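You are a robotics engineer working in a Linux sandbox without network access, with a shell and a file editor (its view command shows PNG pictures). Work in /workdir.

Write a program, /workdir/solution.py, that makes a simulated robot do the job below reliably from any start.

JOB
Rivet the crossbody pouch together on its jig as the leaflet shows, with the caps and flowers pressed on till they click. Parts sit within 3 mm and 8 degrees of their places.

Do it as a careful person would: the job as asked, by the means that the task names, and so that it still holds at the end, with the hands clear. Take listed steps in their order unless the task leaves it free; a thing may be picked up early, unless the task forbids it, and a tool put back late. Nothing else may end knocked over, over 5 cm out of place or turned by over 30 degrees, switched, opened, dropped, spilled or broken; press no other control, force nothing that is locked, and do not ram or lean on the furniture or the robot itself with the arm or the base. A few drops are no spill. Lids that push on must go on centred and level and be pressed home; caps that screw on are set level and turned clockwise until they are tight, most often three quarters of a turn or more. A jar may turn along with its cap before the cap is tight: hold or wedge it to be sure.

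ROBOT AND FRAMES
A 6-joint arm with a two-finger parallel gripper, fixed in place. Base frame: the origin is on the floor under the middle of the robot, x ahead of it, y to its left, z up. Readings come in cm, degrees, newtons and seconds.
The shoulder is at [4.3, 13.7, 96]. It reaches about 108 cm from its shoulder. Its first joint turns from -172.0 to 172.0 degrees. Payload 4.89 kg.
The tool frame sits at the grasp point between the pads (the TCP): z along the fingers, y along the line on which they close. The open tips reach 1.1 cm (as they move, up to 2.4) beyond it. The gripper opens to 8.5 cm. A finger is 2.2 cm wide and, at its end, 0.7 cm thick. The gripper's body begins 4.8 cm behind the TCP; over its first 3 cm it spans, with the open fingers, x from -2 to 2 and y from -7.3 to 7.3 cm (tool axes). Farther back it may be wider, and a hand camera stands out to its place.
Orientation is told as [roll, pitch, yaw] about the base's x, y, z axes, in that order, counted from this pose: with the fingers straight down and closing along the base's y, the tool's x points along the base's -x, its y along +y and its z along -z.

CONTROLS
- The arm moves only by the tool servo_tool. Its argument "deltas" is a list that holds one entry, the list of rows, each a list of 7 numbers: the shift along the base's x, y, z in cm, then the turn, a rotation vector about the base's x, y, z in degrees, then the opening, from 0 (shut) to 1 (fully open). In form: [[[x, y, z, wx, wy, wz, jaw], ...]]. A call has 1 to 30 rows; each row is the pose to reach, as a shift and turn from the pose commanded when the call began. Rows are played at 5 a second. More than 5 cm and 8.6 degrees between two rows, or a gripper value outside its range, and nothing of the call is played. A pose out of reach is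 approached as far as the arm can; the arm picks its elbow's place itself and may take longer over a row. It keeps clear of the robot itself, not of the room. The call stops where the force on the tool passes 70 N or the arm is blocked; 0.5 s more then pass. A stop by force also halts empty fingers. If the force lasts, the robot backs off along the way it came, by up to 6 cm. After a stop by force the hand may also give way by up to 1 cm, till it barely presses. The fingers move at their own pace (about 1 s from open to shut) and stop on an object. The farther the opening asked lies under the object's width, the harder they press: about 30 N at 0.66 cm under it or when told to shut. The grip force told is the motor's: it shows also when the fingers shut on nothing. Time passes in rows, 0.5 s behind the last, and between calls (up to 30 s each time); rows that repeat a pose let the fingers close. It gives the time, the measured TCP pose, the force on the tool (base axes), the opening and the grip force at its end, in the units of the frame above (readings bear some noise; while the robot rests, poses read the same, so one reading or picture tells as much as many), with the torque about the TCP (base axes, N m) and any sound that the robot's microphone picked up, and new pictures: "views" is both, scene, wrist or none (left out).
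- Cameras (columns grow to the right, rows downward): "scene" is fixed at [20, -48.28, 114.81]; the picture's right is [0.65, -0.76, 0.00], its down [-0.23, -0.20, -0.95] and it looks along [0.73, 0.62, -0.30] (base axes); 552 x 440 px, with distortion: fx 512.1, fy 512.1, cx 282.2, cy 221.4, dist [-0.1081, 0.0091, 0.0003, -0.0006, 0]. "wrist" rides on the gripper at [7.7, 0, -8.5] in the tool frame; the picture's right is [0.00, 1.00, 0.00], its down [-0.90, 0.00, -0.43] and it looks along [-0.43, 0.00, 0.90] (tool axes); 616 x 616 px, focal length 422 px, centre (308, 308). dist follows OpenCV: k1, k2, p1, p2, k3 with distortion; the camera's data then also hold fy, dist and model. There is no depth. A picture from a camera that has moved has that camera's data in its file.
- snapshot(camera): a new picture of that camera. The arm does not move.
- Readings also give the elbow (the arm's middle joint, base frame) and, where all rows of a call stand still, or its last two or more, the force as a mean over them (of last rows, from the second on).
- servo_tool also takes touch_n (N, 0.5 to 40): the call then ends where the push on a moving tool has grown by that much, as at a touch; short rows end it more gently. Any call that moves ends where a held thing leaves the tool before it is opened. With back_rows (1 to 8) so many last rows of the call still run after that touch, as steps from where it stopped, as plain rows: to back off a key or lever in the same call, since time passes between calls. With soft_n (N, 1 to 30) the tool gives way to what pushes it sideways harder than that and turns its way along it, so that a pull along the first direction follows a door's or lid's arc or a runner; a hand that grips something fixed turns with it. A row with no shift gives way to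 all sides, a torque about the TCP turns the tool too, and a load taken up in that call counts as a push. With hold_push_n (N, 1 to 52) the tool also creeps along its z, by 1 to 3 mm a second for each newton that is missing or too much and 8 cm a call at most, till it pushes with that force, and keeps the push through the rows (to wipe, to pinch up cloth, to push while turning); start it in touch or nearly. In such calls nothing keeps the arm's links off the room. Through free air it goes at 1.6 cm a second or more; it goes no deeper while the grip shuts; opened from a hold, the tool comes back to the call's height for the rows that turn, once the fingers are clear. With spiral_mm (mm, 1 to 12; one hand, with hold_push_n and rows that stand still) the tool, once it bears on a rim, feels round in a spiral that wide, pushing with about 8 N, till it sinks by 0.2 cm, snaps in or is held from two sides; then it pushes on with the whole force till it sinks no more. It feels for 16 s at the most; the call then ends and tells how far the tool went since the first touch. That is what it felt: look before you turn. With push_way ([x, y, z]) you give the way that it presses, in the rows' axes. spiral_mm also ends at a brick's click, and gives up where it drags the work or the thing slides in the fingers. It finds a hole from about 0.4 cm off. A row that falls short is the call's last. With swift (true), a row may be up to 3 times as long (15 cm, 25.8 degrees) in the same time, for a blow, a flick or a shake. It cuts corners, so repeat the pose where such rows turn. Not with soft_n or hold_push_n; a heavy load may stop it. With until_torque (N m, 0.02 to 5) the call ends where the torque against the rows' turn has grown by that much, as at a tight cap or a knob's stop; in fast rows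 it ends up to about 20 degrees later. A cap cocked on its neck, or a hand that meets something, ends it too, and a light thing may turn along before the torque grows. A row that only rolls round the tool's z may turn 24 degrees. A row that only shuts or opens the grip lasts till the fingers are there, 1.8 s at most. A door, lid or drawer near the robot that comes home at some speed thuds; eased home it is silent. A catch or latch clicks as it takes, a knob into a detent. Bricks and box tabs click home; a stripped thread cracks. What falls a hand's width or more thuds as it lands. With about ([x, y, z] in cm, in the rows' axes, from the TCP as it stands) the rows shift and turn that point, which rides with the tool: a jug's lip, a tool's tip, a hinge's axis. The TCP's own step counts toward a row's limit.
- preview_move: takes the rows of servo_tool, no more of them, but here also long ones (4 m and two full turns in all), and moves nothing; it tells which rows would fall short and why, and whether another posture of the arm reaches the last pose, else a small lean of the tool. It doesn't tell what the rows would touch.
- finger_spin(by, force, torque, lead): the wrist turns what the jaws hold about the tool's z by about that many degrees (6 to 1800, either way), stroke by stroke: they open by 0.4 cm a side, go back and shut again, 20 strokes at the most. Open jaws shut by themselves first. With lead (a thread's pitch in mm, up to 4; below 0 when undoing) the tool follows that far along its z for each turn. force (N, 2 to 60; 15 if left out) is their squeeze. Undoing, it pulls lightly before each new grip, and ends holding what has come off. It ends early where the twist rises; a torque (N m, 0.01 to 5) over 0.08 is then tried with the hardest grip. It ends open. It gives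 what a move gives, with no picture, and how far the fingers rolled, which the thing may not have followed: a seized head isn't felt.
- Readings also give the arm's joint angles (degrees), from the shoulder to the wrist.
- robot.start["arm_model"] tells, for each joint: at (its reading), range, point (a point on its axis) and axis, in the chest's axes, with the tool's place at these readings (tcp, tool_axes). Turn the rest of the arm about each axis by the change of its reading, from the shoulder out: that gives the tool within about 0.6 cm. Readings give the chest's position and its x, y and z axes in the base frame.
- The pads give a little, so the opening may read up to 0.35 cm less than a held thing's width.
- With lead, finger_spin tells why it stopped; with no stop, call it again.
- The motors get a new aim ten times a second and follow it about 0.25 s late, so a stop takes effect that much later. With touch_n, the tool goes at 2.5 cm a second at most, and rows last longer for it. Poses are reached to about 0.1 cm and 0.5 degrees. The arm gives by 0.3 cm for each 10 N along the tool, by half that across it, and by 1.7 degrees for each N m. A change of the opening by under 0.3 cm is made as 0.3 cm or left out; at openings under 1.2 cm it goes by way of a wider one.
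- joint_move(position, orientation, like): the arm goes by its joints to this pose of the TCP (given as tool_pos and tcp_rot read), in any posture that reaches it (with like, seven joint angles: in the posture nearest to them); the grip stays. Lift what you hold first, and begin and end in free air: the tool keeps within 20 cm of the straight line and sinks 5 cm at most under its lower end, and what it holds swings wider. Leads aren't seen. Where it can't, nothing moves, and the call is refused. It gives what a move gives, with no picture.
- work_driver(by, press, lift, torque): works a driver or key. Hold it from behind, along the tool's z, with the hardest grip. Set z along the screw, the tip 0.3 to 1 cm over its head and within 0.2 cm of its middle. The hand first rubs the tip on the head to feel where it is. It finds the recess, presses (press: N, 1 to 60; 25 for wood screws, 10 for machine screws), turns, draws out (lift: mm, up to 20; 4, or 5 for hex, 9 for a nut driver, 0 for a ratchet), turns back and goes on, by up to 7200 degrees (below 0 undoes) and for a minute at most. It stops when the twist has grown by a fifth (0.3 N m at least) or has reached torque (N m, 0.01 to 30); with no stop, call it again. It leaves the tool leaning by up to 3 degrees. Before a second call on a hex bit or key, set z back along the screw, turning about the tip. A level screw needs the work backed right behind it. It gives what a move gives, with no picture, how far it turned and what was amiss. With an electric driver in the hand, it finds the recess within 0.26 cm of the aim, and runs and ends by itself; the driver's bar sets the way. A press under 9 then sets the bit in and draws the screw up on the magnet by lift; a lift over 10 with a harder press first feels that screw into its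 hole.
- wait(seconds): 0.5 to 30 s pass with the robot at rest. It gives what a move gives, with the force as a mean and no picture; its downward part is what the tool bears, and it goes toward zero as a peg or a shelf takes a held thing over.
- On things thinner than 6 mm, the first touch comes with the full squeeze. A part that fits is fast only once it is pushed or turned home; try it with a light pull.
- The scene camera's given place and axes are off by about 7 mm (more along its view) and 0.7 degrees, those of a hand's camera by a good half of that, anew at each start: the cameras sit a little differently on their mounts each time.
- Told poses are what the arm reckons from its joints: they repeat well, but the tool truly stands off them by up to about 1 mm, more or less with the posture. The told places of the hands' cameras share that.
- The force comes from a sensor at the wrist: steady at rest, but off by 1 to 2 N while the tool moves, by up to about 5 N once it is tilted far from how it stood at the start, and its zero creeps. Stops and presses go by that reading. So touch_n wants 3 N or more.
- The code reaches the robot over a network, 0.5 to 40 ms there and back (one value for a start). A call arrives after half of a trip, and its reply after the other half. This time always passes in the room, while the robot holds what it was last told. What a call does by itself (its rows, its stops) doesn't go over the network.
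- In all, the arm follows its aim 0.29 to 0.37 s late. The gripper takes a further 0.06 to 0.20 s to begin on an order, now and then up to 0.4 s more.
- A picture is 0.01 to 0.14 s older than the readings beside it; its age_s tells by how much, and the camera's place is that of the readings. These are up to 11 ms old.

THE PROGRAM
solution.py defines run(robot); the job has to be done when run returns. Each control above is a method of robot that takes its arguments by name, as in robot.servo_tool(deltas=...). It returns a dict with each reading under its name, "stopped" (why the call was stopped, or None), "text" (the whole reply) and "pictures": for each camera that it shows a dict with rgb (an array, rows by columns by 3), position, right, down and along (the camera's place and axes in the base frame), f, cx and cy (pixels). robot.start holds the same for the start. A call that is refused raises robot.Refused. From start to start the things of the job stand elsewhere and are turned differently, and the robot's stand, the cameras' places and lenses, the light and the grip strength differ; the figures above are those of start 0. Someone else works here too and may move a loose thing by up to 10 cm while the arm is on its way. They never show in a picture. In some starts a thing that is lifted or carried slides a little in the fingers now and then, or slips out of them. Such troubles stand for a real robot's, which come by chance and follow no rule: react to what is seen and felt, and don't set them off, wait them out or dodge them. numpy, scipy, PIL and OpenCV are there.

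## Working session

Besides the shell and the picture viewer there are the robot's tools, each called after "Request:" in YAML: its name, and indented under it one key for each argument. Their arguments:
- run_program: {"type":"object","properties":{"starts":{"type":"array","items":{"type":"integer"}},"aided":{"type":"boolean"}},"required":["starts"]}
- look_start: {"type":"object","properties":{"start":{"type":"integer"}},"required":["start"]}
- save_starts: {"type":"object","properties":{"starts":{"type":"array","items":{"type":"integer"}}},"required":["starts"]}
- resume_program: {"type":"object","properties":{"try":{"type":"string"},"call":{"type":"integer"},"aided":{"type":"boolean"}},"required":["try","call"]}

Start 0 reads:
time: 0.0
tool_pos: [56.6, 19.9, 102.95]
tcp_rot: [0.0, 0.0, 0.1]
contact_force: [0.0, 0.0, 0.0]
moment: [0.0, 0.0, 0.0]
gripper_width: 8.52
grasp_force: 0.1
joint angles: [7.2, 6.9, 0.0, 99.5, 106.3, 90.0, 7.2]
elbow: [11.0, 1.31, 138.21]
chest position: [0.0, 0.01, 95.99]
chest axes: [[1.0, 0.0, 0.0], [0.0, 1.0, 0.0], [0.0, 0.0, 1.0]]
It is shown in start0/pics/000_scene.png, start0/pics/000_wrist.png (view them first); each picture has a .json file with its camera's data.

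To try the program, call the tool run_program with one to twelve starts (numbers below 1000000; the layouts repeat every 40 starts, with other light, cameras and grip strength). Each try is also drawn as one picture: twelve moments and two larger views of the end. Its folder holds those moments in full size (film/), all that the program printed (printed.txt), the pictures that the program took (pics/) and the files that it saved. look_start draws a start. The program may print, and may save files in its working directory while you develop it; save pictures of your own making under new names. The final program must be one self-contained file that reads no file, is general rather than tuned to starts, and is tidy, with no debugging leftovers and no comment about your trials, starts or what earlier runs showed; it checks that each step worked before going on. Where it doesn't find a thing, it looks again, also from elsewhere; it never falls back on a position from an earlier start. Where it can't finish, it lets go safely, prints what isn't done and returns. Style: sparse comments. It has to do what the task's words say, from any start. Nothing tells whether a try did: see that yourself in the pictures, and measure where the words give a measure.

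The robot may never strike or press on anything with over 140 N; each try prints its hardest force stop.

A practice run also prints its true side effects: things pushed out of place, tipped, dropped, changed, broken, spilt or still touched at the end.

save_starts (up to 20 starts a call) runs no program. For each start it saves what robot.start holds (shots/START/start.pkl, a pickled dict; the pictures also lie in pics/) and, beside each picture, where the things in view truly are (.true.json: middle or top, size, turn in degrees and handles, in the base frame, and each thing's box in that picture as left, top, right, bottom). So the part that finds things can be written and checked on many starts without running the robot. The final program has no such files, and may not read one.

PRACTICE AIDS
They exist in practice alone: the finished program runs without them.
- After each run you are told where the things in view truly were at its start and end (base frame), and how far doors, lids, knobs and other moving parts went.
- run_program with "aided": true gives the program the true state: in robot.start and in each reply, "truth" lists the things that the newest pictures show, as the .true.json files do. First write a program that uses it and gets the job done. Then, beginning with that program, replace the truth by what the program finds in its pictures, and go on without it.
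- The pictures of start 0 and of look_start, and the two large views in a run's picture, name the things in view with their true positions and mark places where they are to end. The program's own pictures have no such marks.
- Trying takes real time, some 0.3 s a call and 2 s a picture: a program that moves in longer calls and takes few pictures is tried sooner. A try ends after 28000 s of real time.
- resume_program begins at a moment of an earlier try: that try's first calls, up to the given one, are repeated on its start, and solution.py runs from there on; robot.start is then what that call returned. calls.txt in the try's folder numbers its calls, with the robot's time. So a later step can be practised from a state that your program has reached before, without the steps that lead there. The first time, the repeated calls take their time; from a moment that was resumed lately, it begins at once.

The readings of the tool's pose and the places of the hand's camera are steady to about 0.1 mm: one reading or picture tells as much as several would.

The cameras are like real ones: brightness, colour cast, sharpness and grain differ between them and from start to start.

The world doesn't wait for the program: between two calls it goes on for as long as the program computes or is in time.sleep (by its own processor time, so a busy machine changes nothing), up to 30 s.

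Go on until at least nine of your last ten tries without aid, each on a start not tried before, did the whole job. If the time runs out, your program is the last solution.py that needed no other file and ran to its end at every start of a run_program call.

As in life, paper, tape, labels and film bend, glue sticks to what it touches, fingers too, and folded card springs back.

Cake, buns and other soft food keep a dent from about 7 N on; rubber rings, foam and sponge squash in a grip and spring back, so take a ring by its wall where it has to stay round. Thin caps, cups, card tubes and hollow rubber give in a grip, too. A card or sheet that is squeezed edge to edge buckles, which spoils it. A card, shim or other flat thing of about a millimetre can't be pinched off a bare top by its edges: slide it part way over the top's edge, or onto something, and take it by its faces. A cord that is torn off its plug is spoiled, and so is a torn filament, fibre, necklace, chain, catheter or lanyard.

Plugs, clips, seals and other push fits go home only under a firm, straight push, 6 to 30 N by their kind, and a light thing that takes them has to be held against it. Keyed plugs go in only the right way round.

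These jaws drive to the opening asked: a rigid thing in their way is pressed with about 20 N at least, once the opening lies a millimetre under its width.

```bash
cd /workdir; ls -laR . | head -50; cat start0/pics/*.json; nproc; free -g; python3 -V
```

```text
.:
total 16
drwxr-xr-x  4 agent agent 4096 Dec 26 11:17 .
drwxr-xr-x 22 root  root  4096 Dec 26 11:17 ..
drwxr-xr-x  2 agent agent 4096 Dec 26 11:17 pics
drwxr-xr-x  3 agent agent 4096 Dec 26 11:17 start0

./pics:
total 8
drwxr-xr-x 2 agent agent 4096 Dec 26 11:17 .
drwxr-xr-x 4 agent agent 4096 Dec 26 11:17 ..

./start0:
total 12
drwxr-xr-x 3 agent agent 4096 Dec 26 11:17 .
drwxr-xr-x 4 agent agent 4096 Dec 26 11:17 ..
drwxr-xr-x 2 agent agent 4096 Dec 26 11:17 pics

./start0/pics:
total 852
drwxr-xr-x 2 agent agent   4096 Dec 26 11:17 .
drwxr-xr-x 3 agent agent   4096 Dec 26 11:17 ..
-rw-r--r-- 1 agent agent    273 Jan  1  1970 000_scene.json
-rw-r--r-- 1 agent agent 367891 Jan  1  1970 000_scene.png
-rw-r--r-- 1 agent agent    190 Jan  1  1970 000_wrist.json
-rw-r--r-- 1 agent agent 484678 Jan  1  1970 000_wrist.png
{"position": [20.0, -48.28, 114.81], "right": [0.6477, -0.7619, 0.0], "down": [-0.2308, -0.1962, -0.953], "along": [0.7261, 0.6172, -0.303], "f": 512.1, "cx": 282.2, "cy": 221.4, "fy": 512.1, "dist": [-0.1081, 0.0091, 0.0003, -0.0006, 0], "model": "radial", "age_s": 0.102}{"position": [48.87, 19.79, 111.39], "right": [-0.0005, 1.0, 0.0014], "down": [0.9028, -0.0003, 0.43], "along": [0.43, 0.0015, -0.9028], "f": 421.9, "cx": 308.0, "cy": 308.0, "age_s": 0.116}2
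               total        used        free      shared  buff/cache   available
Mem:               3           0           3           0           0           3
Swap:              0           0           0
Python 3.13.15
```

View /workdir/start0/pics/000_scene.png

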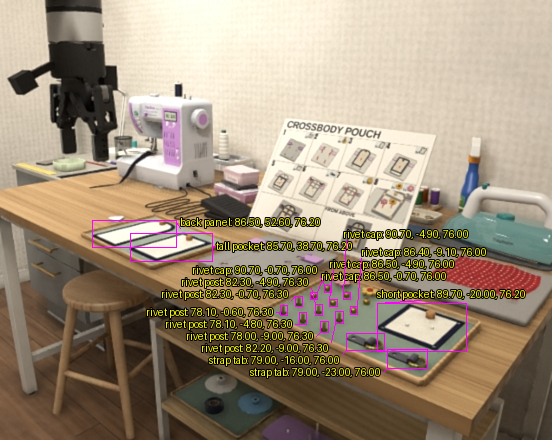

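View /workdir/start0/pics/000_wrist.png

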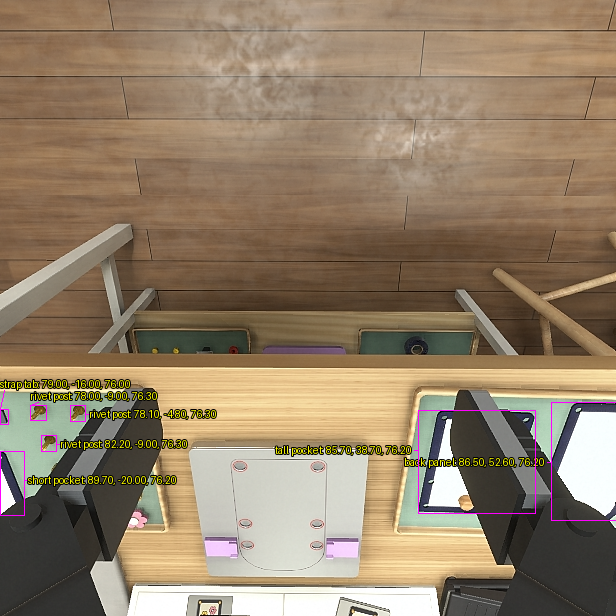

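Request:
save_starts:
  starts: [0,1,2,3,4,5,6,7,8,9,10,11,12,13,14,15,16,17,18,19]

```text
shots/0: start.pkl, pics/000_scene.true.json, pics/000_wrist.true.json
shots/1: start.pkl, pics/000_scene.true.json, pics/000_wrist.true.json
shots/2: start.pkl, pics/000_scene.true.json, pics/000_wrist.true.json
shots/3: start.pkl, pics/000_scene.true.json, pics/000_wrist.true.json
shots/4: start.pkl, pics/000_scene.true.json, pics/000_wrist.true.json
shots/5: start.pkl, pics/000_scene.true.json, pics/000_wrist.true.json
shots/6: start.pkl, pics/000_scene.true.json, pics/000_wrist.true.json
shots/7: start.pkl, pics/000_scene.true.json, pics/000_wrist.true.json
shots/8: start.pkl, pics/000_scene.true.json, pics/000_wrist.true.json
shots/9: start.pkl, pics/000_scene.true.json, pics/000_wrist.true.json
shots/10: start.pkl, pics/000_scene.true.json, pics/000_wrist.true.json
shots/11: start.pkl, pics/000_scene.true.json, pics/000_wrist.true.json
shots/12: start.pkl, pics/000_scene.true.json, pics/000_wrist.true.json
shots/13: start.pkl, pics/000_scene.true.json, pics/000_wrist.true.json
shots/14: start.pkl, pics/000_scene.true.json, pics/000_wrist.true.json
shots/15: start.pkl, pics/000_scene.true.json, pics/000_wrist.true.json
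shots/16: start.pkl, pics/000_scene.true.json, pics/000_wrist.true.json
shots/17: start.pkl, pics/000_scene.true.json, pics/000_wrist.true.json
shots/18: start.pkl, pics/000_scene.true.json, pics/000_wrist.true.json
shots/19: start.pkl, pics/000_scene.true.json, pics/000_wrist.true.json
```

Request:
look_start:
  start: 1

```text
time: 0.0
tool_pos: [50.42, -40.15, 102.45]
tcp_rot: [0.0, 0.0, 0.0]
contact_force: [0.0, 0.0, 0.0]
moment: [0.0, 0.0, 0.0]
gripper_width: 8.51
grasp_force: 0.0
joint angles: [-55.1, 14.4, 0.0, 91.1, 105.5, 90.0, -55.0]
elbow: [12.61, -8.3, 137.2]
chest position: [0.0, -0.01, 96.0]
chest axes: [[1.0, 0.0, 0.0], [0.0, 1.0, 0.0], [0.0, 0.0, 1.0]]
pictures: runs/002_start1/pics/000_scene.png, runs/002_start1/pics/000_wrist.png
```

```bash
cd /workdir; cat shots/0/pics/000_scene.true.json; echo; cat shots/0/pics/000_wrist.true.json; echo; python3 -c "
import pickle
d=pickle.load(open('shots/0/start.pkl','rb'))
for k,v in d.items():
    if k!='pictures': print(k,':',v)
print({k:{a:(b if a!='rgb' else b.shape) for a,b in v.items()} for k,v in d['pictures'].items()})
"; pip list 2>/dev/null
```

```text
{"time_s": 0.0, "things": [{"name": "rivet post", "centre": [78.1, -0.6, 76.3], "size": [1.2, 1.2, 1.7], "yaw": -90.0, "tilt": 0, "foot_top_z": [75.5, 77.2], "box": [280, 305, 287, 315]}, {"name": "rivet post", "centre": [78.1, -4.8, 76.3], "size": [1.2, 1.2, 1.7], "yaw": -90.0, "tilt": 0, "foot_top_z": [75.5, 77.2], "box": [299, 312, 306, 324]}, {"name": "rivet post", "centre": [78.0, -9.0, 76.3], "size": [1.2, 1.2, 1.7], "yaw": -90.0, "tilt": 0, "foot_top_z": [75.5, 77.2], "box": [320, 321, 328, 332]}, {"name": "rivet post", "centre": [82.3, -0.7, 76.3], "size": [1.2, 1.2, 1.7], "yaw": -90.0, "tilt": 0, "foot_top_z": [75.5, 77.2], "box": [295, 296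, 302, 306]}, {"name": "rivet post", "centre": [82.3, -4.9, 76.3], "size": [1.2, 1.2, 1.7], "yaw": -90.0, "tilt": 0, "foot_top_z": [75.5, 77.2], "box": [315, 304, 322, 315]}, {"name": "rivet post", "centre": [82.2, -9.0, 76.3], "size": [1.2, 1.2, 1.7], "yaw": -90.0, "tilt": 0, "foot_top_z": [75.5, 77.2], "box": [335, 311, 343, 323]}, {"name": "back panel", "centre": [86.5, 52.6, 76.2], "size": [10.4, 19.2, 1.3], "yaw": -91.0, "tilt": 0, "foot_top_z": [75.5, 76.8], "box": [92, 220, 176, 247]}, {"name": "tall pocket", "centre": [85.7, 38.7, 76.2], "size": [10.4, 15.4, 1.3], "yaw": -91.0, "tilt": 0, "foot_top_z": [75.5, 76.8], "box": [130, 233, 212, 261]}, {"name": "short pocket", "centre": [89.7, -20.0, 76.2], "size": [10.4, 11.4, 1.3], "yaw": -90.0, "tilt": 0, "foot_top_z": [75.5, 76.8], "box": [377, 303, 466, 351]}, {"name": "strap tab", "centre": [79.0, -16.0, 76.0], "size": [5.9, 3.1, 1.1], "yaw": -90.0, "tilt": 0, "foot_top_z": [75.5, 76.5], "box": [346, 333, 384, 350]}, {"name": "strap tab", "centre": [79.0, -23.0, 76.0], "size": [5.9, 3.1, 1.1], "yaw": -90.0, "tilt": 0, "foot_top_z": [75.5, 76.5], "box": [387, 349, 427, 368]}, {"name": "rivet cap", "centre": [86.5, -0.7, 76.0], "size": [1.2, 1.2, 1.0], "yaw": -90.0, "tilt": 0, "foot_top_z": [75.5, 76.4], "box": [310, 292, 317, 299]}, {"name": "rivet cap", "centre": [86.5, -4.9, 76.0], "size": [1.2, 1.2, 1.0], "yaw": -90.0, "tilt": 0, "foot_top_z": [75.5, 76.4], "box": [329, 299, 337, 306]}, {"name": "rivet cap", "centre": [86.4, -9.1, 76.0], "size": [1.2, 1.2, 1.0], "yaw": -90.0, "tilt": 0, "foot_top_z": [75.5, 76.4], "box": [350, 306, 357, 314]}, {"name": "rivet cap", "centre": [90.7, -0.7, 76.0], "size": [1.2, 1.2, 1.0], "yaw": -90.0, "tilt": 0, "foot_top_z": [75.5, 76.4], "box": [324, 285, 331, 292]}, {"name": "rivet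 cap", "centre": [90.7, -4.9, 76.0], "size": [1.2, 1.2, 1.0], "yaw": -90.0, "tilt": 0, "foot_top_z": [75.5, 76.4], "box": [343, 292, 350, 299]}]}
{"time_s": 0.0, "things": [{"name": "rivet post", "centre": [78.1, -0.6, 76.3], "size": [1.2, 1.2, 1.7], "yaw": -90.0, "tilt": 0, "foot_top_z": [75.5, 77.2]}, {"name": "rivet post", "centre": [78.1, -4.8, 76.3], "size": [1.2, 1.2, 1.7], "yaw": -90.0, "tilt": 0, "foot_top_z": [75.5, 77.2], "box": [70, 405, 85, 421]}, {"name": "rivet post", "centre": [78.0, -9.0, 76.3], "size": [1.2, 1.2, 1.7], "yaw": -90.0, "tilt": 0, "foot_top_z": [75.5, 77.2], "box": [30, 405, 46, 420]}, {"name": "rivet post", "centre": [82.3, -0.7, 76.3], "size": [1.2, 1.2, 1.7], "yaw": -90.0, "tilt": 0, "foot_top_z": [75.5, 77.2]}, {"name": "rivet post", "centre": [82.3, -4.9, 76.3], "size": [1.2, 1.2, 1.7], "yaw": -90.0, "tilt": 0, "foot_top_z": [75.5, 77.2]}, {"name": "rivet post", "centre": [82.2, -9.0, 76.3], "size": [1.2, 1.2, 1.7], "yaw": -90.0, "tilt": 0, "foot_top_z": [75.5, 77.2], "box": [41, 435, 56, 451]}, {"name": "back panel", "centre": [86.5, 52.6, 76.2], "size": [10.4, 19.2, 1.3], "yaw": -91.0, "tilt": 0, "foot_top_z": [75.5, 76.8], "box": [551, 402, 616, 520]}, {"name": "tall pocket", "centre": [85.7, 38.7, 76.2], "size": [10.4, 15.4, 1.3], "yaw": -91.0, "tilt": 0, "foot_top_z": [75.5, 76.8], "box": [418, 410, 535, 513]}, {"name": "short pocket", "centre": [89.7, -20.0, 76.2], "size": [10.4, 11.4, 1.3], "yaw": -90.0, "tilt": 0, "foot_top_z": [75.5, 76.8], "box": [0, 451, 24, 515]}, {"name": "strap tab", "centre": [79.0, -16.0, 76.0], "size": [5.9, 3.1, 1.1], "yaw": -90.0, "tilt": 0, "foot_top_z": [75.5, 76.5], "box": [0, 409, 8, 424]}, {"name": "strap tab", "centre": [79.0, -23.0, 76.0], "size": [5.9, 3.1, 1.1], "yaw": -90.0, "tilt": 0, "foot_top_z":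 [75.5, 76.5]}, {"name": "rivet cap", "centre": [86.5, -0.7, 76.0], "size": [1.2, 1.2, 1.0], "yaw": -90.0, "tilt": 0, "foot_top_z": [75.5, 76.4]}, {"name": "rivet cap", "centre": [86.5, -4.9, 76.0], "size": [1.2, 1.2, 1.0], "yaw": -90.0, "tilt": 0, "foot_top_z": [75.5, 76.4]}, {"name": "rivet cap", "centre": [86.4, -9.1, 76.0], "size": [1.2, 1.2, 1.0], "yaw": -90.0, "tilt": 0, "foot_top_z": [75.5, 76.4]}, {"name": "rivet cap", "centre": [90.7, -0.7, 76.0], "size": [1.2, 1.2, 1.0], "yaw": -90.0, "tilt": 0, "foot_top_z": [75.5, 76.4]}, {"name": "rivet cap", "centre": [90.7, -4.9, 76.0], "size": [1.2, 1.2, 1.0], "yaw": -90.0, "tilt": 0, "foot_top_z": [75.5, 76.4]}]}
stopped : None
text : time: 0.0
tool_pos: [56.6, 19.9, 102.95]
tcp_rot: [0.0, 0.0, 0.1]
contact_force: [0.0, 0.0, 0.0]
moment: [0.0, 0.0, 0.0]
gripper_width: 8.52
grasp_force: 0.1
joint angles: [7.2, 6.9, 0.0, 99.5, 106.3, 90.0, 7.2]
elbow: [11.0, 1.31, 138.21]
chest position: [0.0, 0.01, 95.99]
chest axes: [[1.0, 0.0, 0.0], [0.0, 1.0, 0.0], [0.0, 0.0, 1.0]]
time : 0.0
tool_pos : [56.6, 19.9, 102.95]
tcp_rot : [0.0, 0.0, 0.1]
contact_force : [0.0, 0.0, 0.0]
moment : [0.0, 0.0, 0.0]
gripper_width : 8.52
grasp_force : 0.1
joint angles : [7.2, 6.9, 0.0, 99.5, 106.3, 90.0, 7.2]
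elbow : [11.0, 1.31, 138.21]
chest position : [0.0, 0.01, 95.99]
chest axes : [[1.0, 0.0, 0.0], [0.0, 1.0, 0.0], [0.0, 0.0, 1.0]]
arm_model : {'at': [7.22, 6.89, 0.0, 99.45, 106.31, 90.0, 7.15], 'range': [[-170.0, 170.0], [-95.0, 112.0], [0.0, 0.0], [2.0, 164.0], [-66.0, 273.0], [-170.0, 170.0], [-175.0, 175.0]], 'point': [[6.0, 0.0, 0.0], [4.27, 13.69, 0.0], [4.27, 13.69, 0.0], [10.97, 1.34, 42.19], [48.29, 6.06, 31.16], [46.69, 18.66, 31.16], [56.61, 19.92, 21.16]], 'axis': [[0.0, 0.0, 1.0], [-0.1256, 0.9921, 0.0], [0.0, 0.0, 0.0], [-0.1256, 0.9921, 0.0], [0.1256, -0.9921, 0.0], [-0.9921, -0.1256, 0.0006], [-0.0006, 0.0, -1.0]], 'slides': [False, False, False, False, False, False, False], 'tcp': [56.6, 19.92, 6.95], 'tool_axes': [[-1.0, -0.0012, 0.0006], [-0.0012, 1.0, 0.0], [-0.0006, 0.0, -1.0]]}
{'scene': {'position': array([ 20.  , -48.28, 114.81]), 'right': array([ 0.6477, -0.7619,  0.    ]), 'down': array([-0.2308, -0.1962, -0.953 ]), 'along': array([ 0.7261,  0.6172, -0.303 ]), 'f': 512.1, 'cx': 282.2, 'cy': 221.4, 'fy': 512.1, 'dist': array([-0.1081,  0.0091,  0.0003, -0.0006,  0.    ]), 'model': 'radial', 'age_s': 0.102, 'rgb': (440, 552, 3)}, 'wrist': {'position': array([ 48.87,  19.79, 111.39]), 'right': array([-5.0e-04,  1.0e+00,  1.4e-03]), 'down': array([ 9.028e-01, -3.000e-04,  4.300e-01]), 'along': array([ 0.43  ,  0.0015, -0.9028]), 'f': 421.9, 'cx': 308.0, 'cy': 308.0, 'age_s': 0.116, 'rgb': (616, 616, 3)}}
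```

View /workdir/runs/002_start1/pics/000_scene.png

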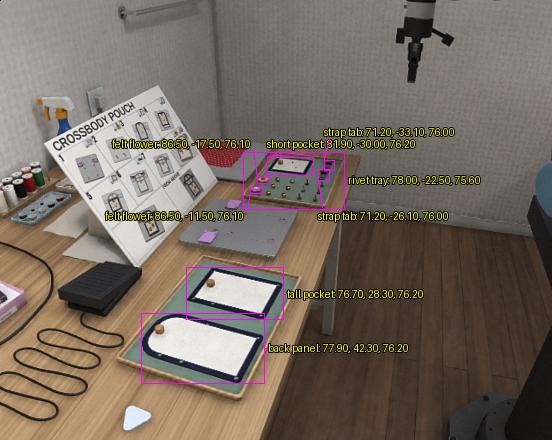

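View /workdir/runs/002_start1/pics/000_wrist.png

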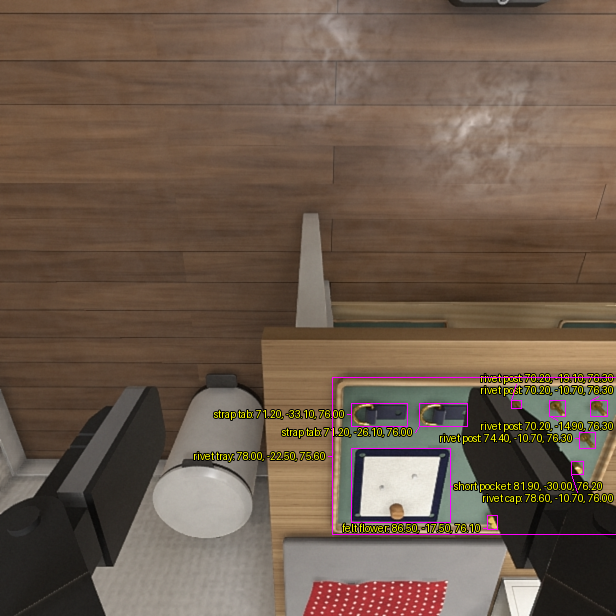

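```bash
cd /workdir; cat > tools_list.py <<'E'
import json,pickle,sys,collections
for s in map(int,sys.argv[1:]):
    d=pickle.load(open(f'shots/{s}/start.pkl','rb'))
    th={}
    for c in ('scene','wrist'):
        for t in json.load(open(f'shots/{s}/pics/000_{c}.true.json'))['things']:
            th[(t['name'],tuple(t.get('centre',t.get('top',[]))))]=t
    print('==',s,d['tool_pos'],d['tcp_rot'],d['arm_model']['point'][1],d['chest position'],d['pictures']['scene']['position'],d['pictures']['wrist']['f'],d['pictures']['wrist'].get('dist'),d['pictures']['wrist']['rgb'].shape)
    g=collections.defaultdict(list)
    for (n,c),t in th.items(): g[n].append((c,t.get('yaw'),t.get('size')))
    for n in sorted(g): print('  ',n,g[n][0][2],g[n][0][1],[c for c,_,_ in g[n]])
E
python3 tools_list.py $(seq 0 19)
python3 -c "
from PIL import Image
import pickle
for cam,(w,h) in (('scene',(552,440)),('wrist',(440,440))):
  for k in range(2):
    M=Image.new('RGB',(w*4,h*3))
    for i in range(10):
        d=pickle.load(open(f'shots/{k*10+i}/start.pkl','rb'))
        M.paste(Image.fromarray(d['pictures'][cam]['rgb']).resize((w,h)),((i%4)*w,(i//4)*h))
    M.save(f'/tmp/m_{cam}{k}.png')
"
```

```text
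== 0 [56.6, 19.9, 102.95] [0.0, 0.0, 0.1] [4.27, 13.69, 0.0] [0.0, 0.01, 95.99] [ 20.   -48.28 114.81] 421.9 None (616, 616, 3)
   back panel [10.4, 19.2, 1.3] -91.0 [(86.5, 52.6, 76.2)]
   rivet cap [1.2, 1.2, 1.0] -90.0 [(86.5, -0.7, 76.0), (86.5, -4.9, 76.0), (86.4, -9.1, 76.0), (90.7, -0.7, 76.0), (90.7, -4.9, 76.0)]
   rivet post [1.2, 1.2, 1.7] -90.0 [(78.1, -0.6, 76.3), (78.1, -4.8, 76.3), (78.0, -9.0, 76.3), (82.3, -0.7, 76.3), (82.3, -4.9, 76.3), (82.2, -9.0, 76.3)]
   short pocket [10.4, 11.4, 1.3] -90.0 [(89.7, -20.0, 76.2)]
   strap tab [5.9, 3.1, 1.1] -90.0 [(79.0, -16.0, 76.0), (79.0, -23.0, 76.0)]
   tall pocket [10.4, 15.4, 1.3] -91.0 [(85.7, 38.7, 76.2)]
== 1 [50.42, -40.15, 102.45] [0.0, 0.0, 0.0] [17.31, 7.9, 0.0] [0.0, -0.01, 96.0] [ 50.35  87.4  131.02] 421.9 None (616, 616, 3)
   back panel [10.4, 19.2, 1.3] -93.0 [(77.9, 42.3, 76.2)]
   felt flower [3.0, 3.0, 1.2] -90.0 [(86.5, -11.5, 76.1), (86.5, -17.5, 76.1)]
   rivet cap [1.2, 1.2, 1.0] -90.0 [(78.6, -10.7, 76.0)]
   rivet post [1.2, 1.2, 1.7] -90.0 [(70.2, -10.7, 76.3), (70.2, -14.9, 76.3), (70.2, -19.1, 76.3), (74.4, -10.7, 76.3)]
   rivet tray [30.0, 22.0, 1.3] -90.0 [(78.0, -22.5, 75.6)]
   short pocket [10.4, 11.4, 1.3] -90.0 [(81.9, -30.0, 76.2)]
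   strap tab [5.9, 3.1, 1.1] -90.0 [(71.2, -26.1, 76.0), (71.2, -33.1, 76.0)]
   tall pocket [10.4, 15.4, 1.3] -93.0 [(76.7, 28.3, 76.2)]
== 2 [54.21, 14.2, 100.79] [0.1, 0.0, 0.0] [5.79, 13.8, 0.0] [-0.02, -0.01, 96.01] [ 21.85 -59.62 119.01] 421.9 None (616, 616, 3)
   back panel [10.4, 19.2, 1.3] -89.0 [(78.0, 46.7, 76.2)]
   rivet cap [1.2, 1.2, 1.0] -93.0 [(78.7, -4.2, 76.0), (78.5, -8.4, 76.0), (78.3, -12.6, 76.0), (82.9, -4.5, 76.0), (82.7, -8.7, 76.0)]
   rivet post [1.2, 1.2, 1.7] -93.0 [(70.4, -3.8, 76.3), (70.1, -8.0, 76.3), (69.9, -12.1, 76.3), (74.5, -4.0, 76.3), (74.3, -8.2, 76.3), (74.1, -12.4, 76.3)]
   short pocket [10.4, 11.4, 1.3] -93.0 [(81.0, -23.7, 76.2)]
   strap tab [5.9, 3.1, 1.1] -93.0 [(70.5, -19.2, 76.0), (70.1, -26.2, 76.0)]
   tall pocket [10.4, 15.4, 1.3] -89.0 [(77.9, 32.7, 76.2)]
== 3 [51.76, 34.85, 103.72] [0.0, 0.1, 0.0] [0.42, 12.62, 0.0] [-0.0, -0.01, 95.97] [ 53.2  -63.55 107.17] 421.9 None (616, 616, 3)
   back panel [10.4, 19.2, 1.3] -91.0 [(86.7, 55.4, 76.2)]
   rivet cap [1.2, 1.2, 1.0] -92.0 [(87.1, 6.3, 76.0), (87.0, 2.1, 76.0), (86.8, -2.1, 76.0), (91.3, 6.1, 76.0), (91.2, 1.9, 76.0)]
   rivet post [1.2, 1.2, 1.7] -92.0 [(78.7, 6.6, 76.3), (78.6, 2.4, 76.3), (78.4, -1.8, 76.3), (82.9, 6.4, 76.3), (82.8, 2.3, 76.3), (82.6, -1.9, 76.3)]
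   short pocket [10.4, 11.4, 1.3] -92.0 [(89.7, -13.1, 76.2)]
   strap tab [5.9, 3.1, 1.1] -92.0 [(79.2, -8.8, 76.0), (79.0, -15.8, 76.0)]
   tall pocket [10.4, 15.4, 1.3] -91.0 [(86.0, 41.4, 76.2)]
== 4 [52.08, 20.68, 100.14] [0.0, 0.0, -0.1] [3.89, 13.64, 0.0] [0.0, 0.0, 96.0] [ 41.25 -36.85 164.4 ] 421.9 None (616, 616, 3)
   back panel [10.4, 19.2, 1.3] -87.0 [(87.1, 41.0, 76.2)]
   rivet cap [1.2, 1.2, 1.0] -88.0 [(87.4, -10.8, 76.0), (87.6, -15.0, 76.0), (87.7, -19.2, 76.0), (91.6, -10.6, 76.0), (91.7, -14.8, 76.0)]
   rivet post [1.2, 1.2, 1.7] -88.0 [(79.0, -11.2, 76.3), (79.2, -15.4, 76.3), (79.3, -19.6, 76.3), (83.2, -11.0, 76.3), (83.4, -15.2, 76.3), (83.5, -19.4, 76.3)]
   short pocket [10.4, 11.4, 1.3] -88.0 [(91.5, -30.0, 76.2)]
   strap tab [5.9, 3.1, 1.1] -88.0 [(80.7, -26.5, 76.0), (80.9, -33.5, 76.0)]
   tall pocket [10.4, 15.4, 1.3] -87.0 [(87.5, 27.0, 76.2)]
== 5 [52.46, 33.15, 109.79] [0.0, -0.1, 0.0] [0.84, 12.8, 0.0] [-0.01, -0.01, 95.99] [ 19.73  92.17 108.13] 421.9 None (616, 616, 3)
   back panel [10.4, 19.2, 1.3] -88.0 [(82.6, 58.9, 76.2)]
   rivet cap [1.2, 1.2, 1.0] -90.0 [(83.6, 4.3, 76.0), (83.6, 0.1, 76.0), (83.6, -4.1, 76.0), (87.8, 4.3, 76.0), (87.8, 0.1, 76.0)]
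   rivet post [1.2, 1.2, 1.7] -90.0 [(75.2, 4.3, 76.3), (75.2, 0.1, 76.3), (75.2, -4.1, 76.3), (79.4, 4.3, 76.3), (79.4, 0.1, 76.3), (79.4, -4.1, 76.3)]
   short pocket [10.4, 11.4, 1.3] -90.0 [(86.9, -15.0, 76.2)]
   strap tab [5.9, 3.1, 1.1] -90.0 [(76.2, -11.1, 76.0), (76.2, -18.1, 76.0)]
   tall pocket [10.4, 15.4, 1.3] -88.0 [(82.6, 44.9, 76.2)]
== 6 [44.46, 23.72, 108.82] [0.0, -0.1, 0.0] [2.57, 13.37, 0.0] [-0.0, 0.01, 96.0] [ 14.01 -47.79 125.05] 421.9 None (616, 616, 3)
   back panel [10.4, 19.2, 1.3] -93.0 [(77.9, 52.5, 76.2)]
   rivet cap [1.2, 1.2, 1.0] -87.0 [(76.4, -0.1, 76.0), (76.6, -4.3, 76.0), (76.9, -8.5, 76.0), (80.6, 0.1, 76.0), (80.8, -4.1, 76.0)]
   rivet post [1.2, 1.2, 1.7] -87.0 [(68.0, -0.6, 76.3), (68.3, -4.8, 76.3), (68.5, -9.0, 76.3), (72.2, -0.4, 76.3), (72.4, -4.6, 76.3), (72.7, -8.8, 76.3)]
   short pocket [10.4, 11.4, 1.3] -87.0 [(80.8, -19.2, 76.2)]
   strap tab [5.9, 3.1, 1.1] -87.0 [(69.9, -15.9, 76.0), (70.3, -22.9, 76.0)]
   tall pocket [10.4, 15.4, 1.3] -93.0 [(76.8, 38.6, 76.2)]
== 7 [57.7, -5.15, 103.49] [0.0, 0.0, 0.0] [10.87, 12.91, 0.0] [-0.0, 0.0, 95.99] [ 34.01 -73.91 117.63] 421.9 None (616, 616, 3)
   back panel [10.4, 19.2, 1.3] -91.0 [(76.6, 41.3, 76.2)]
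   rivet cap [1.2, 1.2, 1.0] -89.0 [(77.2, -10.9, 76.0), (77.3, -15.1, 76.0), (77.3, -19.3, 76.0), (81.4, -10.9, 76.0), (81.5, -15.1, 76.0)]
   rivet post [1.2, 1.2, 1.7] -89.0 [(68.8, -11.0, 76.3), (68.9, -15.2, 76.3), (68.9, -19.4, 76.3), (73.0, -10.9, 76.3), (73.1, -15.1, 76.3), (73.1, -19.3, 76.3)]
   short pocket [10.4, 11.4, 1.3] -89.0 [(80.7, -30.2, 76.2)]
   strap tab [5.9, 3.1, 1.1] -89.0 [(70.0, -26.4, 76.0), (70.1, -33.4, 76.0)]
   tall pocket [10.4, 15.4, 1.3] -91.0 [(76.0, 27.3, 76.2)]
== 8 [54.74, 13.7, 100.95] [-0.1, 0.1, -0.1] [5.91, 13.8, 0.0] [0.0, -0.01, 96.02] [ 15.8  -54.45 109.57] 421.9 None (616, 616, 3)
   back panel [10.4, 19.2, 1.3] -90.0 [(76.6, 54.7, 76.2)]
   rivet cap [1.2, 1.2, 1.0] -90.0 [(78.6, -0.7, 76.0), (78.6, -4.9, 76.0), (78.6, -9.1, 76.0), (82.8, -0.7, 76.0), (82.8, -4.9, 76.0)]
   rivet post [1.2, 1.2, 1.7] -90.0 [(70.2, -0.7, 76.3), (70.2, -4.9, 76.3), (70.2, -9.1, 76.3), (74.4, -0.7, 76.3), (74.4, -4.9, 76.3), (74.4, -9.1, 76.3)]
   short pocket [10.4, 11.4, 1.3] -90.0 [(81.9, -20.0, 76.2)]
   strap tab [5.9, 3.1, 1.1] -90.0 [(71.2, -16.1, 76.0), (71.2, -23.1, 76.0)]
   tall pocket [10.4, 15.4, 1.3] -90.0 [(76.2, 40.7, 76.2)]
== 9 [61.71, -2.42, 106.71] [0.1, 0.0, -0.1] [9.91, 13.24, 0.0] [-0.01, 0.0, 96.0] [ 40.   -49.03 126.42] 421.9 None (616, 616, 3)
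   back panel [10.4, 19.2, 1.3] -88.0 [(82.0, 65.1, 76.2)]
   rivet cap [1.2, 1.2, 1.0] -93.0 [(83.7, 11.2, 76.0), (83.5, 7.0, 76.0), (83.3, 2.8, 76.0), (87.9, 11.0, 76.0), (87.7, 6.8, 76.0)]
   rivet post [1.2, 1.2, 1.7] -93.0 [(75.3, 11.6, 76.3), (75.1, 7.4, 76.3), (74.9, 3.2, 76.3), (79.5, 11.4, 76.3), (79.3, 7.2, 76.3), (79.1, 3.0, 76.3)]
   short pocket [10.4, 11.4, 1.3] -93.0 [(86.2, -8.2, 76.2)]
   strap tab [5.9, 3.1, 1.1] -93.0 [(75.7, -3.9, 76.0), (75.4, -10.8, 76.0)]
   tall pocket [10.4, 15.4, 1.3] -88.0 [(82.1, 51.1, 76.2)]
== 10 [49.63, -25.57, 101.32] [0.0, 0.0, 0.0] [15.88, 9.63, 0.0] [-0.01, 0.02, 96.0] [ 50.08 -73.72 126.45] 421.9 None (616, 616, 3)
   back panel [10.4, 19.2, 1.3] -91.0 [(87.9, 44.7, 76.2)]
   rivet cap [1.2, 1.2, 1.0] -92.0 [(88.3, -9.3, 76.0), (88.1, -13.5, 76.0), (88.0, -17.7, 76.0), (92.5, -9.4, 76.0), (92.3, -13.6, 76.0)]
   rivet post [1.2, 1.2, 1.7] -92.0 [(79.9, -9.0, 76.3), (79.7, -13.2, 76.3), (79.6, -17.4, 76.3), (84.1, -9.1, 76.3), (83.9, -13.3, 76.3), (83.8, -17.5, 76.3)]
   short pocket [10.4, 11.4, 1.3] -92.0 [(90.9, -28.7, 76.2)]
   strap tab [5.9, 3.1, 1.1] -92.0 [(80.4, -24.4, 76.0), (80.2, -31.4, 76.0)]
   tall pocket [10.4, 15.4, 1.3] -91.0 [(87.2, 30.7, 76.2)]
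== 11 [53.13, 35.58, 106.56] [0.1, 0.0, 0.0] [0.41, 12.62, 0.0] [0.0, 0.0, 96.0] [ 28.17 -47.69 127.81] 421.9 None (616, 616, 3)
   back panel [10.4, 19.2, 1.3] -90.0 [(82.4, 59.6, 76.2)]
   rivet cap [1.2, 1.2, 1.0] -92.0 [(83.6, 5.0, 76.0), (83.5, 0.8, 76.0), (83.3, -3.4, 76.0), (87.8, 4.9, 76.0), (87.7, 0.7, 76.0)]
   rivet post [1.2, 1.2, 1.7] -92.0 [(75.2, 5.3, 76.3), (75.1, 1.1, 76.3), (74.9, -3.1, 76.3), (79.4, 5.2, 76.3), (79.3, 1.0, 76.3), (79.1, -3.2, 76.3)]
   short pocket [10.4, 11.4, 1.3] -92.0 [(86.3, -14.4, 76.2)]
   strap tab [5.9, 3.1, 1.1] -92.0 [(75.8, -10.1, 76.0), (75.5, -17.1, 76.0)]
   tall pocket [10.4, 15.4, 1.3] -90.0 [(82.0, 45.6, 76.2)]
== 12 [55.97, 3.71, 109.84] [0.0, 0.0, 0.0] [8.7, 13.53, 0.0] [-0.0, 0.01, 96.0] [ 18.61 -47.06 125.47] 421.9 None (616, 616, 3)
   back panel [10.4, 19.2, 1.3] -92.0 [(81.9, 53.3, 76.2)]
   rivet cap [1.2, 1.2, 1.0] -89.0 [(82.9, -0.6, 76.0), (83.0, -4.8, 76.0), (83.0, -9.0, 76.0), (87.1, -0.5, 76.0), (87.1, -4.7, 76.0)]
   rivet post [1.2, 1.2, 1.7] -89.0 [(74.5, -0.7, 76.3), (74.6, -4.9, 76.3), (74.6, -9.1, 76.3), (78.7, -0.7, 76.3), (78.8, -4.9, 76.3), (78.8, -9.1, 76.3)]
   short pocket [10.4, 11.4, 1.3] -89.0 [(86.5, -19.8, 76.2)]
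   strap tab [5.9, 3.1, 1.1] -89.0 [(75.8, -16.1, 76.0), (75.9, -23.1, 76.0)]
   tall pocket [10.4, 15.4, 1.3] -92.0 [(81.0, 39.3, 76.2)]
== 13 [56.07, 26.36, 107.03] [0.1, 0.0, -0.1] [2.65, 13.39, 0.0] [0.02, -0.01, 96.0] [ 56.26 -77.1  107.71] 421.9 None (616, 616, 3)
   back panel [10.4, 19.2, 1.3] -92.0 [(76.6, 49.5, 76.2)]
   rivet cap [1.2, 1.2, 1.0] -89.0 [(77.6, -4.8, 76.0), (77.7, -9.0, 76.0), (77.8, -13.2, 76.0), (81.8, -4.7, 76.0), (81.9, -8.9, 76.0)]
   rivet post [1.2, 1.2, 1.7] -89.0 [(69.2, -5.0, 76.3), (69.3, -9.2, 76.3), (69.4, -13.4, 76.3), (73.4, -4.9, 76.3), (73.5, -9.1, 76.3), (73.6, -13.3, 76.3)]
   short pocket [10.4, 11.4, 1.3] -89.0 [(81.4, -24.0, 76.2)]
   strap tab [5.9, 3.1, 1.1] -89.0 [(70.6, -20.4, 76.0), (70.8, -27.4, 76.0)]
   tall pocket [10.4, 15.4, 1.3] -92.0 [(75.6, 35.5, 76.2)]
== 14 [39.84, -42.14, 102.19] [0.1, 0.0, 0.0] [18.57, 5.7, 0.0] [-0.01, -0.01, 96.01] [ 44.78  99.94 126.23] 421.9 None (616, 616, 3)
   back panel [10.4, 19.2, 1.3] -90.0 [(76.7, 50.3, 76.2)]
   felt flower [3.0, 3.0, 1.2] -92.0 [(86.6, -0.8, 76.1), (86.5, -6.8, 76.1)]
   rivet cap [1.2, 1.2, 1.0] -92.0 [(78.7, 0.2, 76.0), (78.6, -4.0, 76.0)]
   rivet post [1.2, 1.2, 1.7] -92.0 [(70.1, -8.0, 76.3), (74.5, 0.3, 76.3)]
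   short pocket [10.4, 11.4, 1.3] -92.0 [(81.5, -19.2, 76.2)]
   strap tab [5.9, 3.1, 1.1] -92.0 [(71.0, -15.0, 76.0), (70.8, -22.0, 76.0)]
   tall pocket [10.4, 15.4, 1.3] -90.0 [(76.2, 36.3, 76.2)]
== 15 [42.81, -29.67, 101.37] [-0.1, 0.0, 0.0] [17.35, 7.85, 0.0] [-0.01, 0.0, 96.0] [ 47.07 -76.64 122.29] 421.9 None (616, 616, 3)
   back panel [10.4, 19.2, 1.3] -92.0 [(87.7, 53.4, 76.2)]
   rivet cap [1.2, 1.2, 1.0] -88.0 [(86.3, 0.3, 76.0), (86.4, -3.9, 76.0), (86.5, -8.1, 76.0), (90.5, 0.4, 76.0), (90.6, -3.8, 76.0)]
   rivet post [1.2, 1.2, 1.7] -88.0 [(77.9, 0.1, 76.3), (78.0, -4.1, 76.3), (78.1, -8.3, 76.3), (82.1, 0.2, 76.3), (82.2, -4.0, 76.3), (82.3, -8.2, 76.3)]
   short pocket [10.4, 11.4, 1.3] -88.0 [(90.1, -18.9, 76.2)]
   strap tab [5.9, 3.1, 1.1] -88.0 [(79.4, -15.3, 76.0), (79.6, -22.3, 76.0)]
   tall pocket [10.4, 15.4, 1.3] -92.0 [(86.8, 39.4, 76.2)]
== 16 [58.2, 14.73, 102.43] [-0.1, 0.1, -0.1] [5.64, 13.8, 0.0] [0.0, -0.0, 96.0] [ 43.39 -63.29 124.97] 421.9 None (616, 616, 3)
   back panel [10.4, 19.2, 1.3] -91.0 [(82.2, 50.9, 76.2)]
   rivet cap [1.2, 1.2, 1.0] -91.0 [(83.3, -1.0, 76.0), (83.2, -5.2, 76.0), (83.1, -9.4, 76.0), (87.5, -1.1, 76.0), (87.4, -5.3, 76.0)]
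   rivet post [1.2, 1.2, 1.7] -91.0 [(74.9, -0.9, 76.3), (74.8, -5.1, 76.3), (74.7, -9.3, 76.3), (79.1, -0.9, 76.3), (79.0, -5.1, 76.3), (78.9, -9.3, 76.3)]
   short pocket [10.4, 11.4, 1.3] -91.0 [(86.3, -20.4, 76.2)]
   strap tab [5.9, 3.1, 1.1] -91.0 [(75.7, -16.3, 76.0), (75.5, -23.3, 76.0)]
   tall pocket [10.4, 15.4, 1.3] -91.0 [(81.6, 36.9, 76.2)]
== 17 [41.63, -23.7, 106.69] [0.1, 0.1, 0.0] [16.86, 8.52, 0.0] [0.01, -0.0, 96.0] [ 45.1  105.62 129.84] 421.9 None (616, 616, 3)
   back panel [10.4, 19.2, 1.3] -89.0 [(78.0, 56.5, 76.2)]
   felt flower [3.0, 3.0, 1.2] -90.0 [(86.5, 3.5, 76.1), (86.5, -2.5, 76.1)]
   rivet cap [1.2, 1.2, 1.0] -90.0 [(78.6, -4.1, 76.0), (82.8, 4.3, 76.0), (82.8, -4.1, 76.0)]
   short pocket [10.4, 11.4, 1.3] -90.0 [(81.9, -15.0, 76.2)]
   strap tab [5.9, 3.1, 1.1] -90.0 [(71.2, -11.1, 76.0), (71.2, -18.1, 76.0)]
   tall pocket [10.4, 15.4, 1.3] -89.0 [(77.7, 42.5, 76.2)]
== 18 [43.42, -2.99, 102.46] [-0.1, 0.0, 0.0] [11.93, 12.46, 0.0] [-0.0, 0.01, 96.0] [ 48.93 -66.4  125.68] 421.9 None (616, 616, 3)
   back panel [10.4, 19.2, 1.3] -92.0 [(86.7, 53.8, 76.2)]
   rivet cap [1.2, 1.2, 1.0] -90.0 [(86.4, -0.5, 76.0), (86.4, -4.7, 76.0), (86.4, -8.9, 76.0), (90.6, -0.5, 76.0), (90.6, -4.7, 76.0)]
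   rivet post [1.2, 1.2, 1.7] -90.0 [(78.0, -0.4, 76.3), (78.0, -4.6, 76.3), (78.0, -8.8, 76.3), (82.2, -0.4, 76.3), (82.2, -4.6, 76.3), (82.2, -8.8, 76.3)]
   short pocket [10.4, 11.4, 1.3] -90.0 [(89.6, -19.8, 76.2)]
   strap tab [5.9, 3.1, 1.1] -90.0 [(79.0, -15.8, 76.0), (78.9, -22.8, 76.0)]
   tall pocket [10.4, 15.4, 1.3] -92.0 [(85.9, 39.9, 76.2)]
== 19 [43.03, -37.38, 109.57] [-0.1, 0.1, 0.0] [17.94, 6.91, 0.0] [0.0, 0.03, 96.0] [ 36.82 -82.94 114.04] 421.9 None (616, 616, 3)
   back panel [10.4, 19.2, 1.3] -93.0 [(76.8, 59.1, 76.2)]
   rivet cap [1.2, 1.2, 1.0] -86.0 [(76.9, 4.2, 76.0), (77.2, 0.0, 76.0), (77.5, -4.2, 76.0), (81.1, 4.5, 76.0), (81.4, 0.3, 76.0)]
   rivet post [1.2, 1.2, 1.7] -86.0 [(68.5, 3.5, 76.3), (68.8, -0.6, 76.3), (69.1, -4.8, 76.3), (72.7, 3.8, 76.3), (73.0, -0.3, 76.3), (73.3, -4.5, 76.3)]
   short pocket [10.4, 11.4, 1.3] -86.0 [(81.6, -14.9, 76.2)]
   strap tab [5.9, 3.1, 1.1] -86.0 [(70.7, -11.8, 76.0), (71.2, -18.7, 76.0)]
   tall pocket [10.4, 15.4, 1.3] -93.0 [(75.8, 45.1, 76.2)]
```

Request:
save_starts:
  starts: [20,21,22,23,24,25,26,27,28,29]

```text
shots/20: start.pkl, pics/000_scene.true.json, pics/000_wrist.true.json
shots/21: start.pkl, pics/000_scene.true.json, pics/000_wrist.true.json
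shots/22: start.pkl, pics/000_scene.true.json, pics/000_wrist.true.json
shots/23: start.pkl, pics/000_scene.true.json, pics/000_wrist.true.json
shots/24: start.pkl, pics/000_scene.true.json, pics/000_wrist.true.json
shots/25: start.pkl, pics/000_scene.true.json, pics/000_wrist.true.json
shots/26: start.pkl, pics/000_scene.true.json, pics/000_wrist.true.json
shots/27: start.pkl, pics/000_scene.true.json, pics/000_wrist.true.json
shots/28: start.pkl, pics/000_scene.true.json, pics/000_wrist.true.json
shots/29: start.pkl, pics/000_scene.true.json, pics/000_wrist.true.json
```

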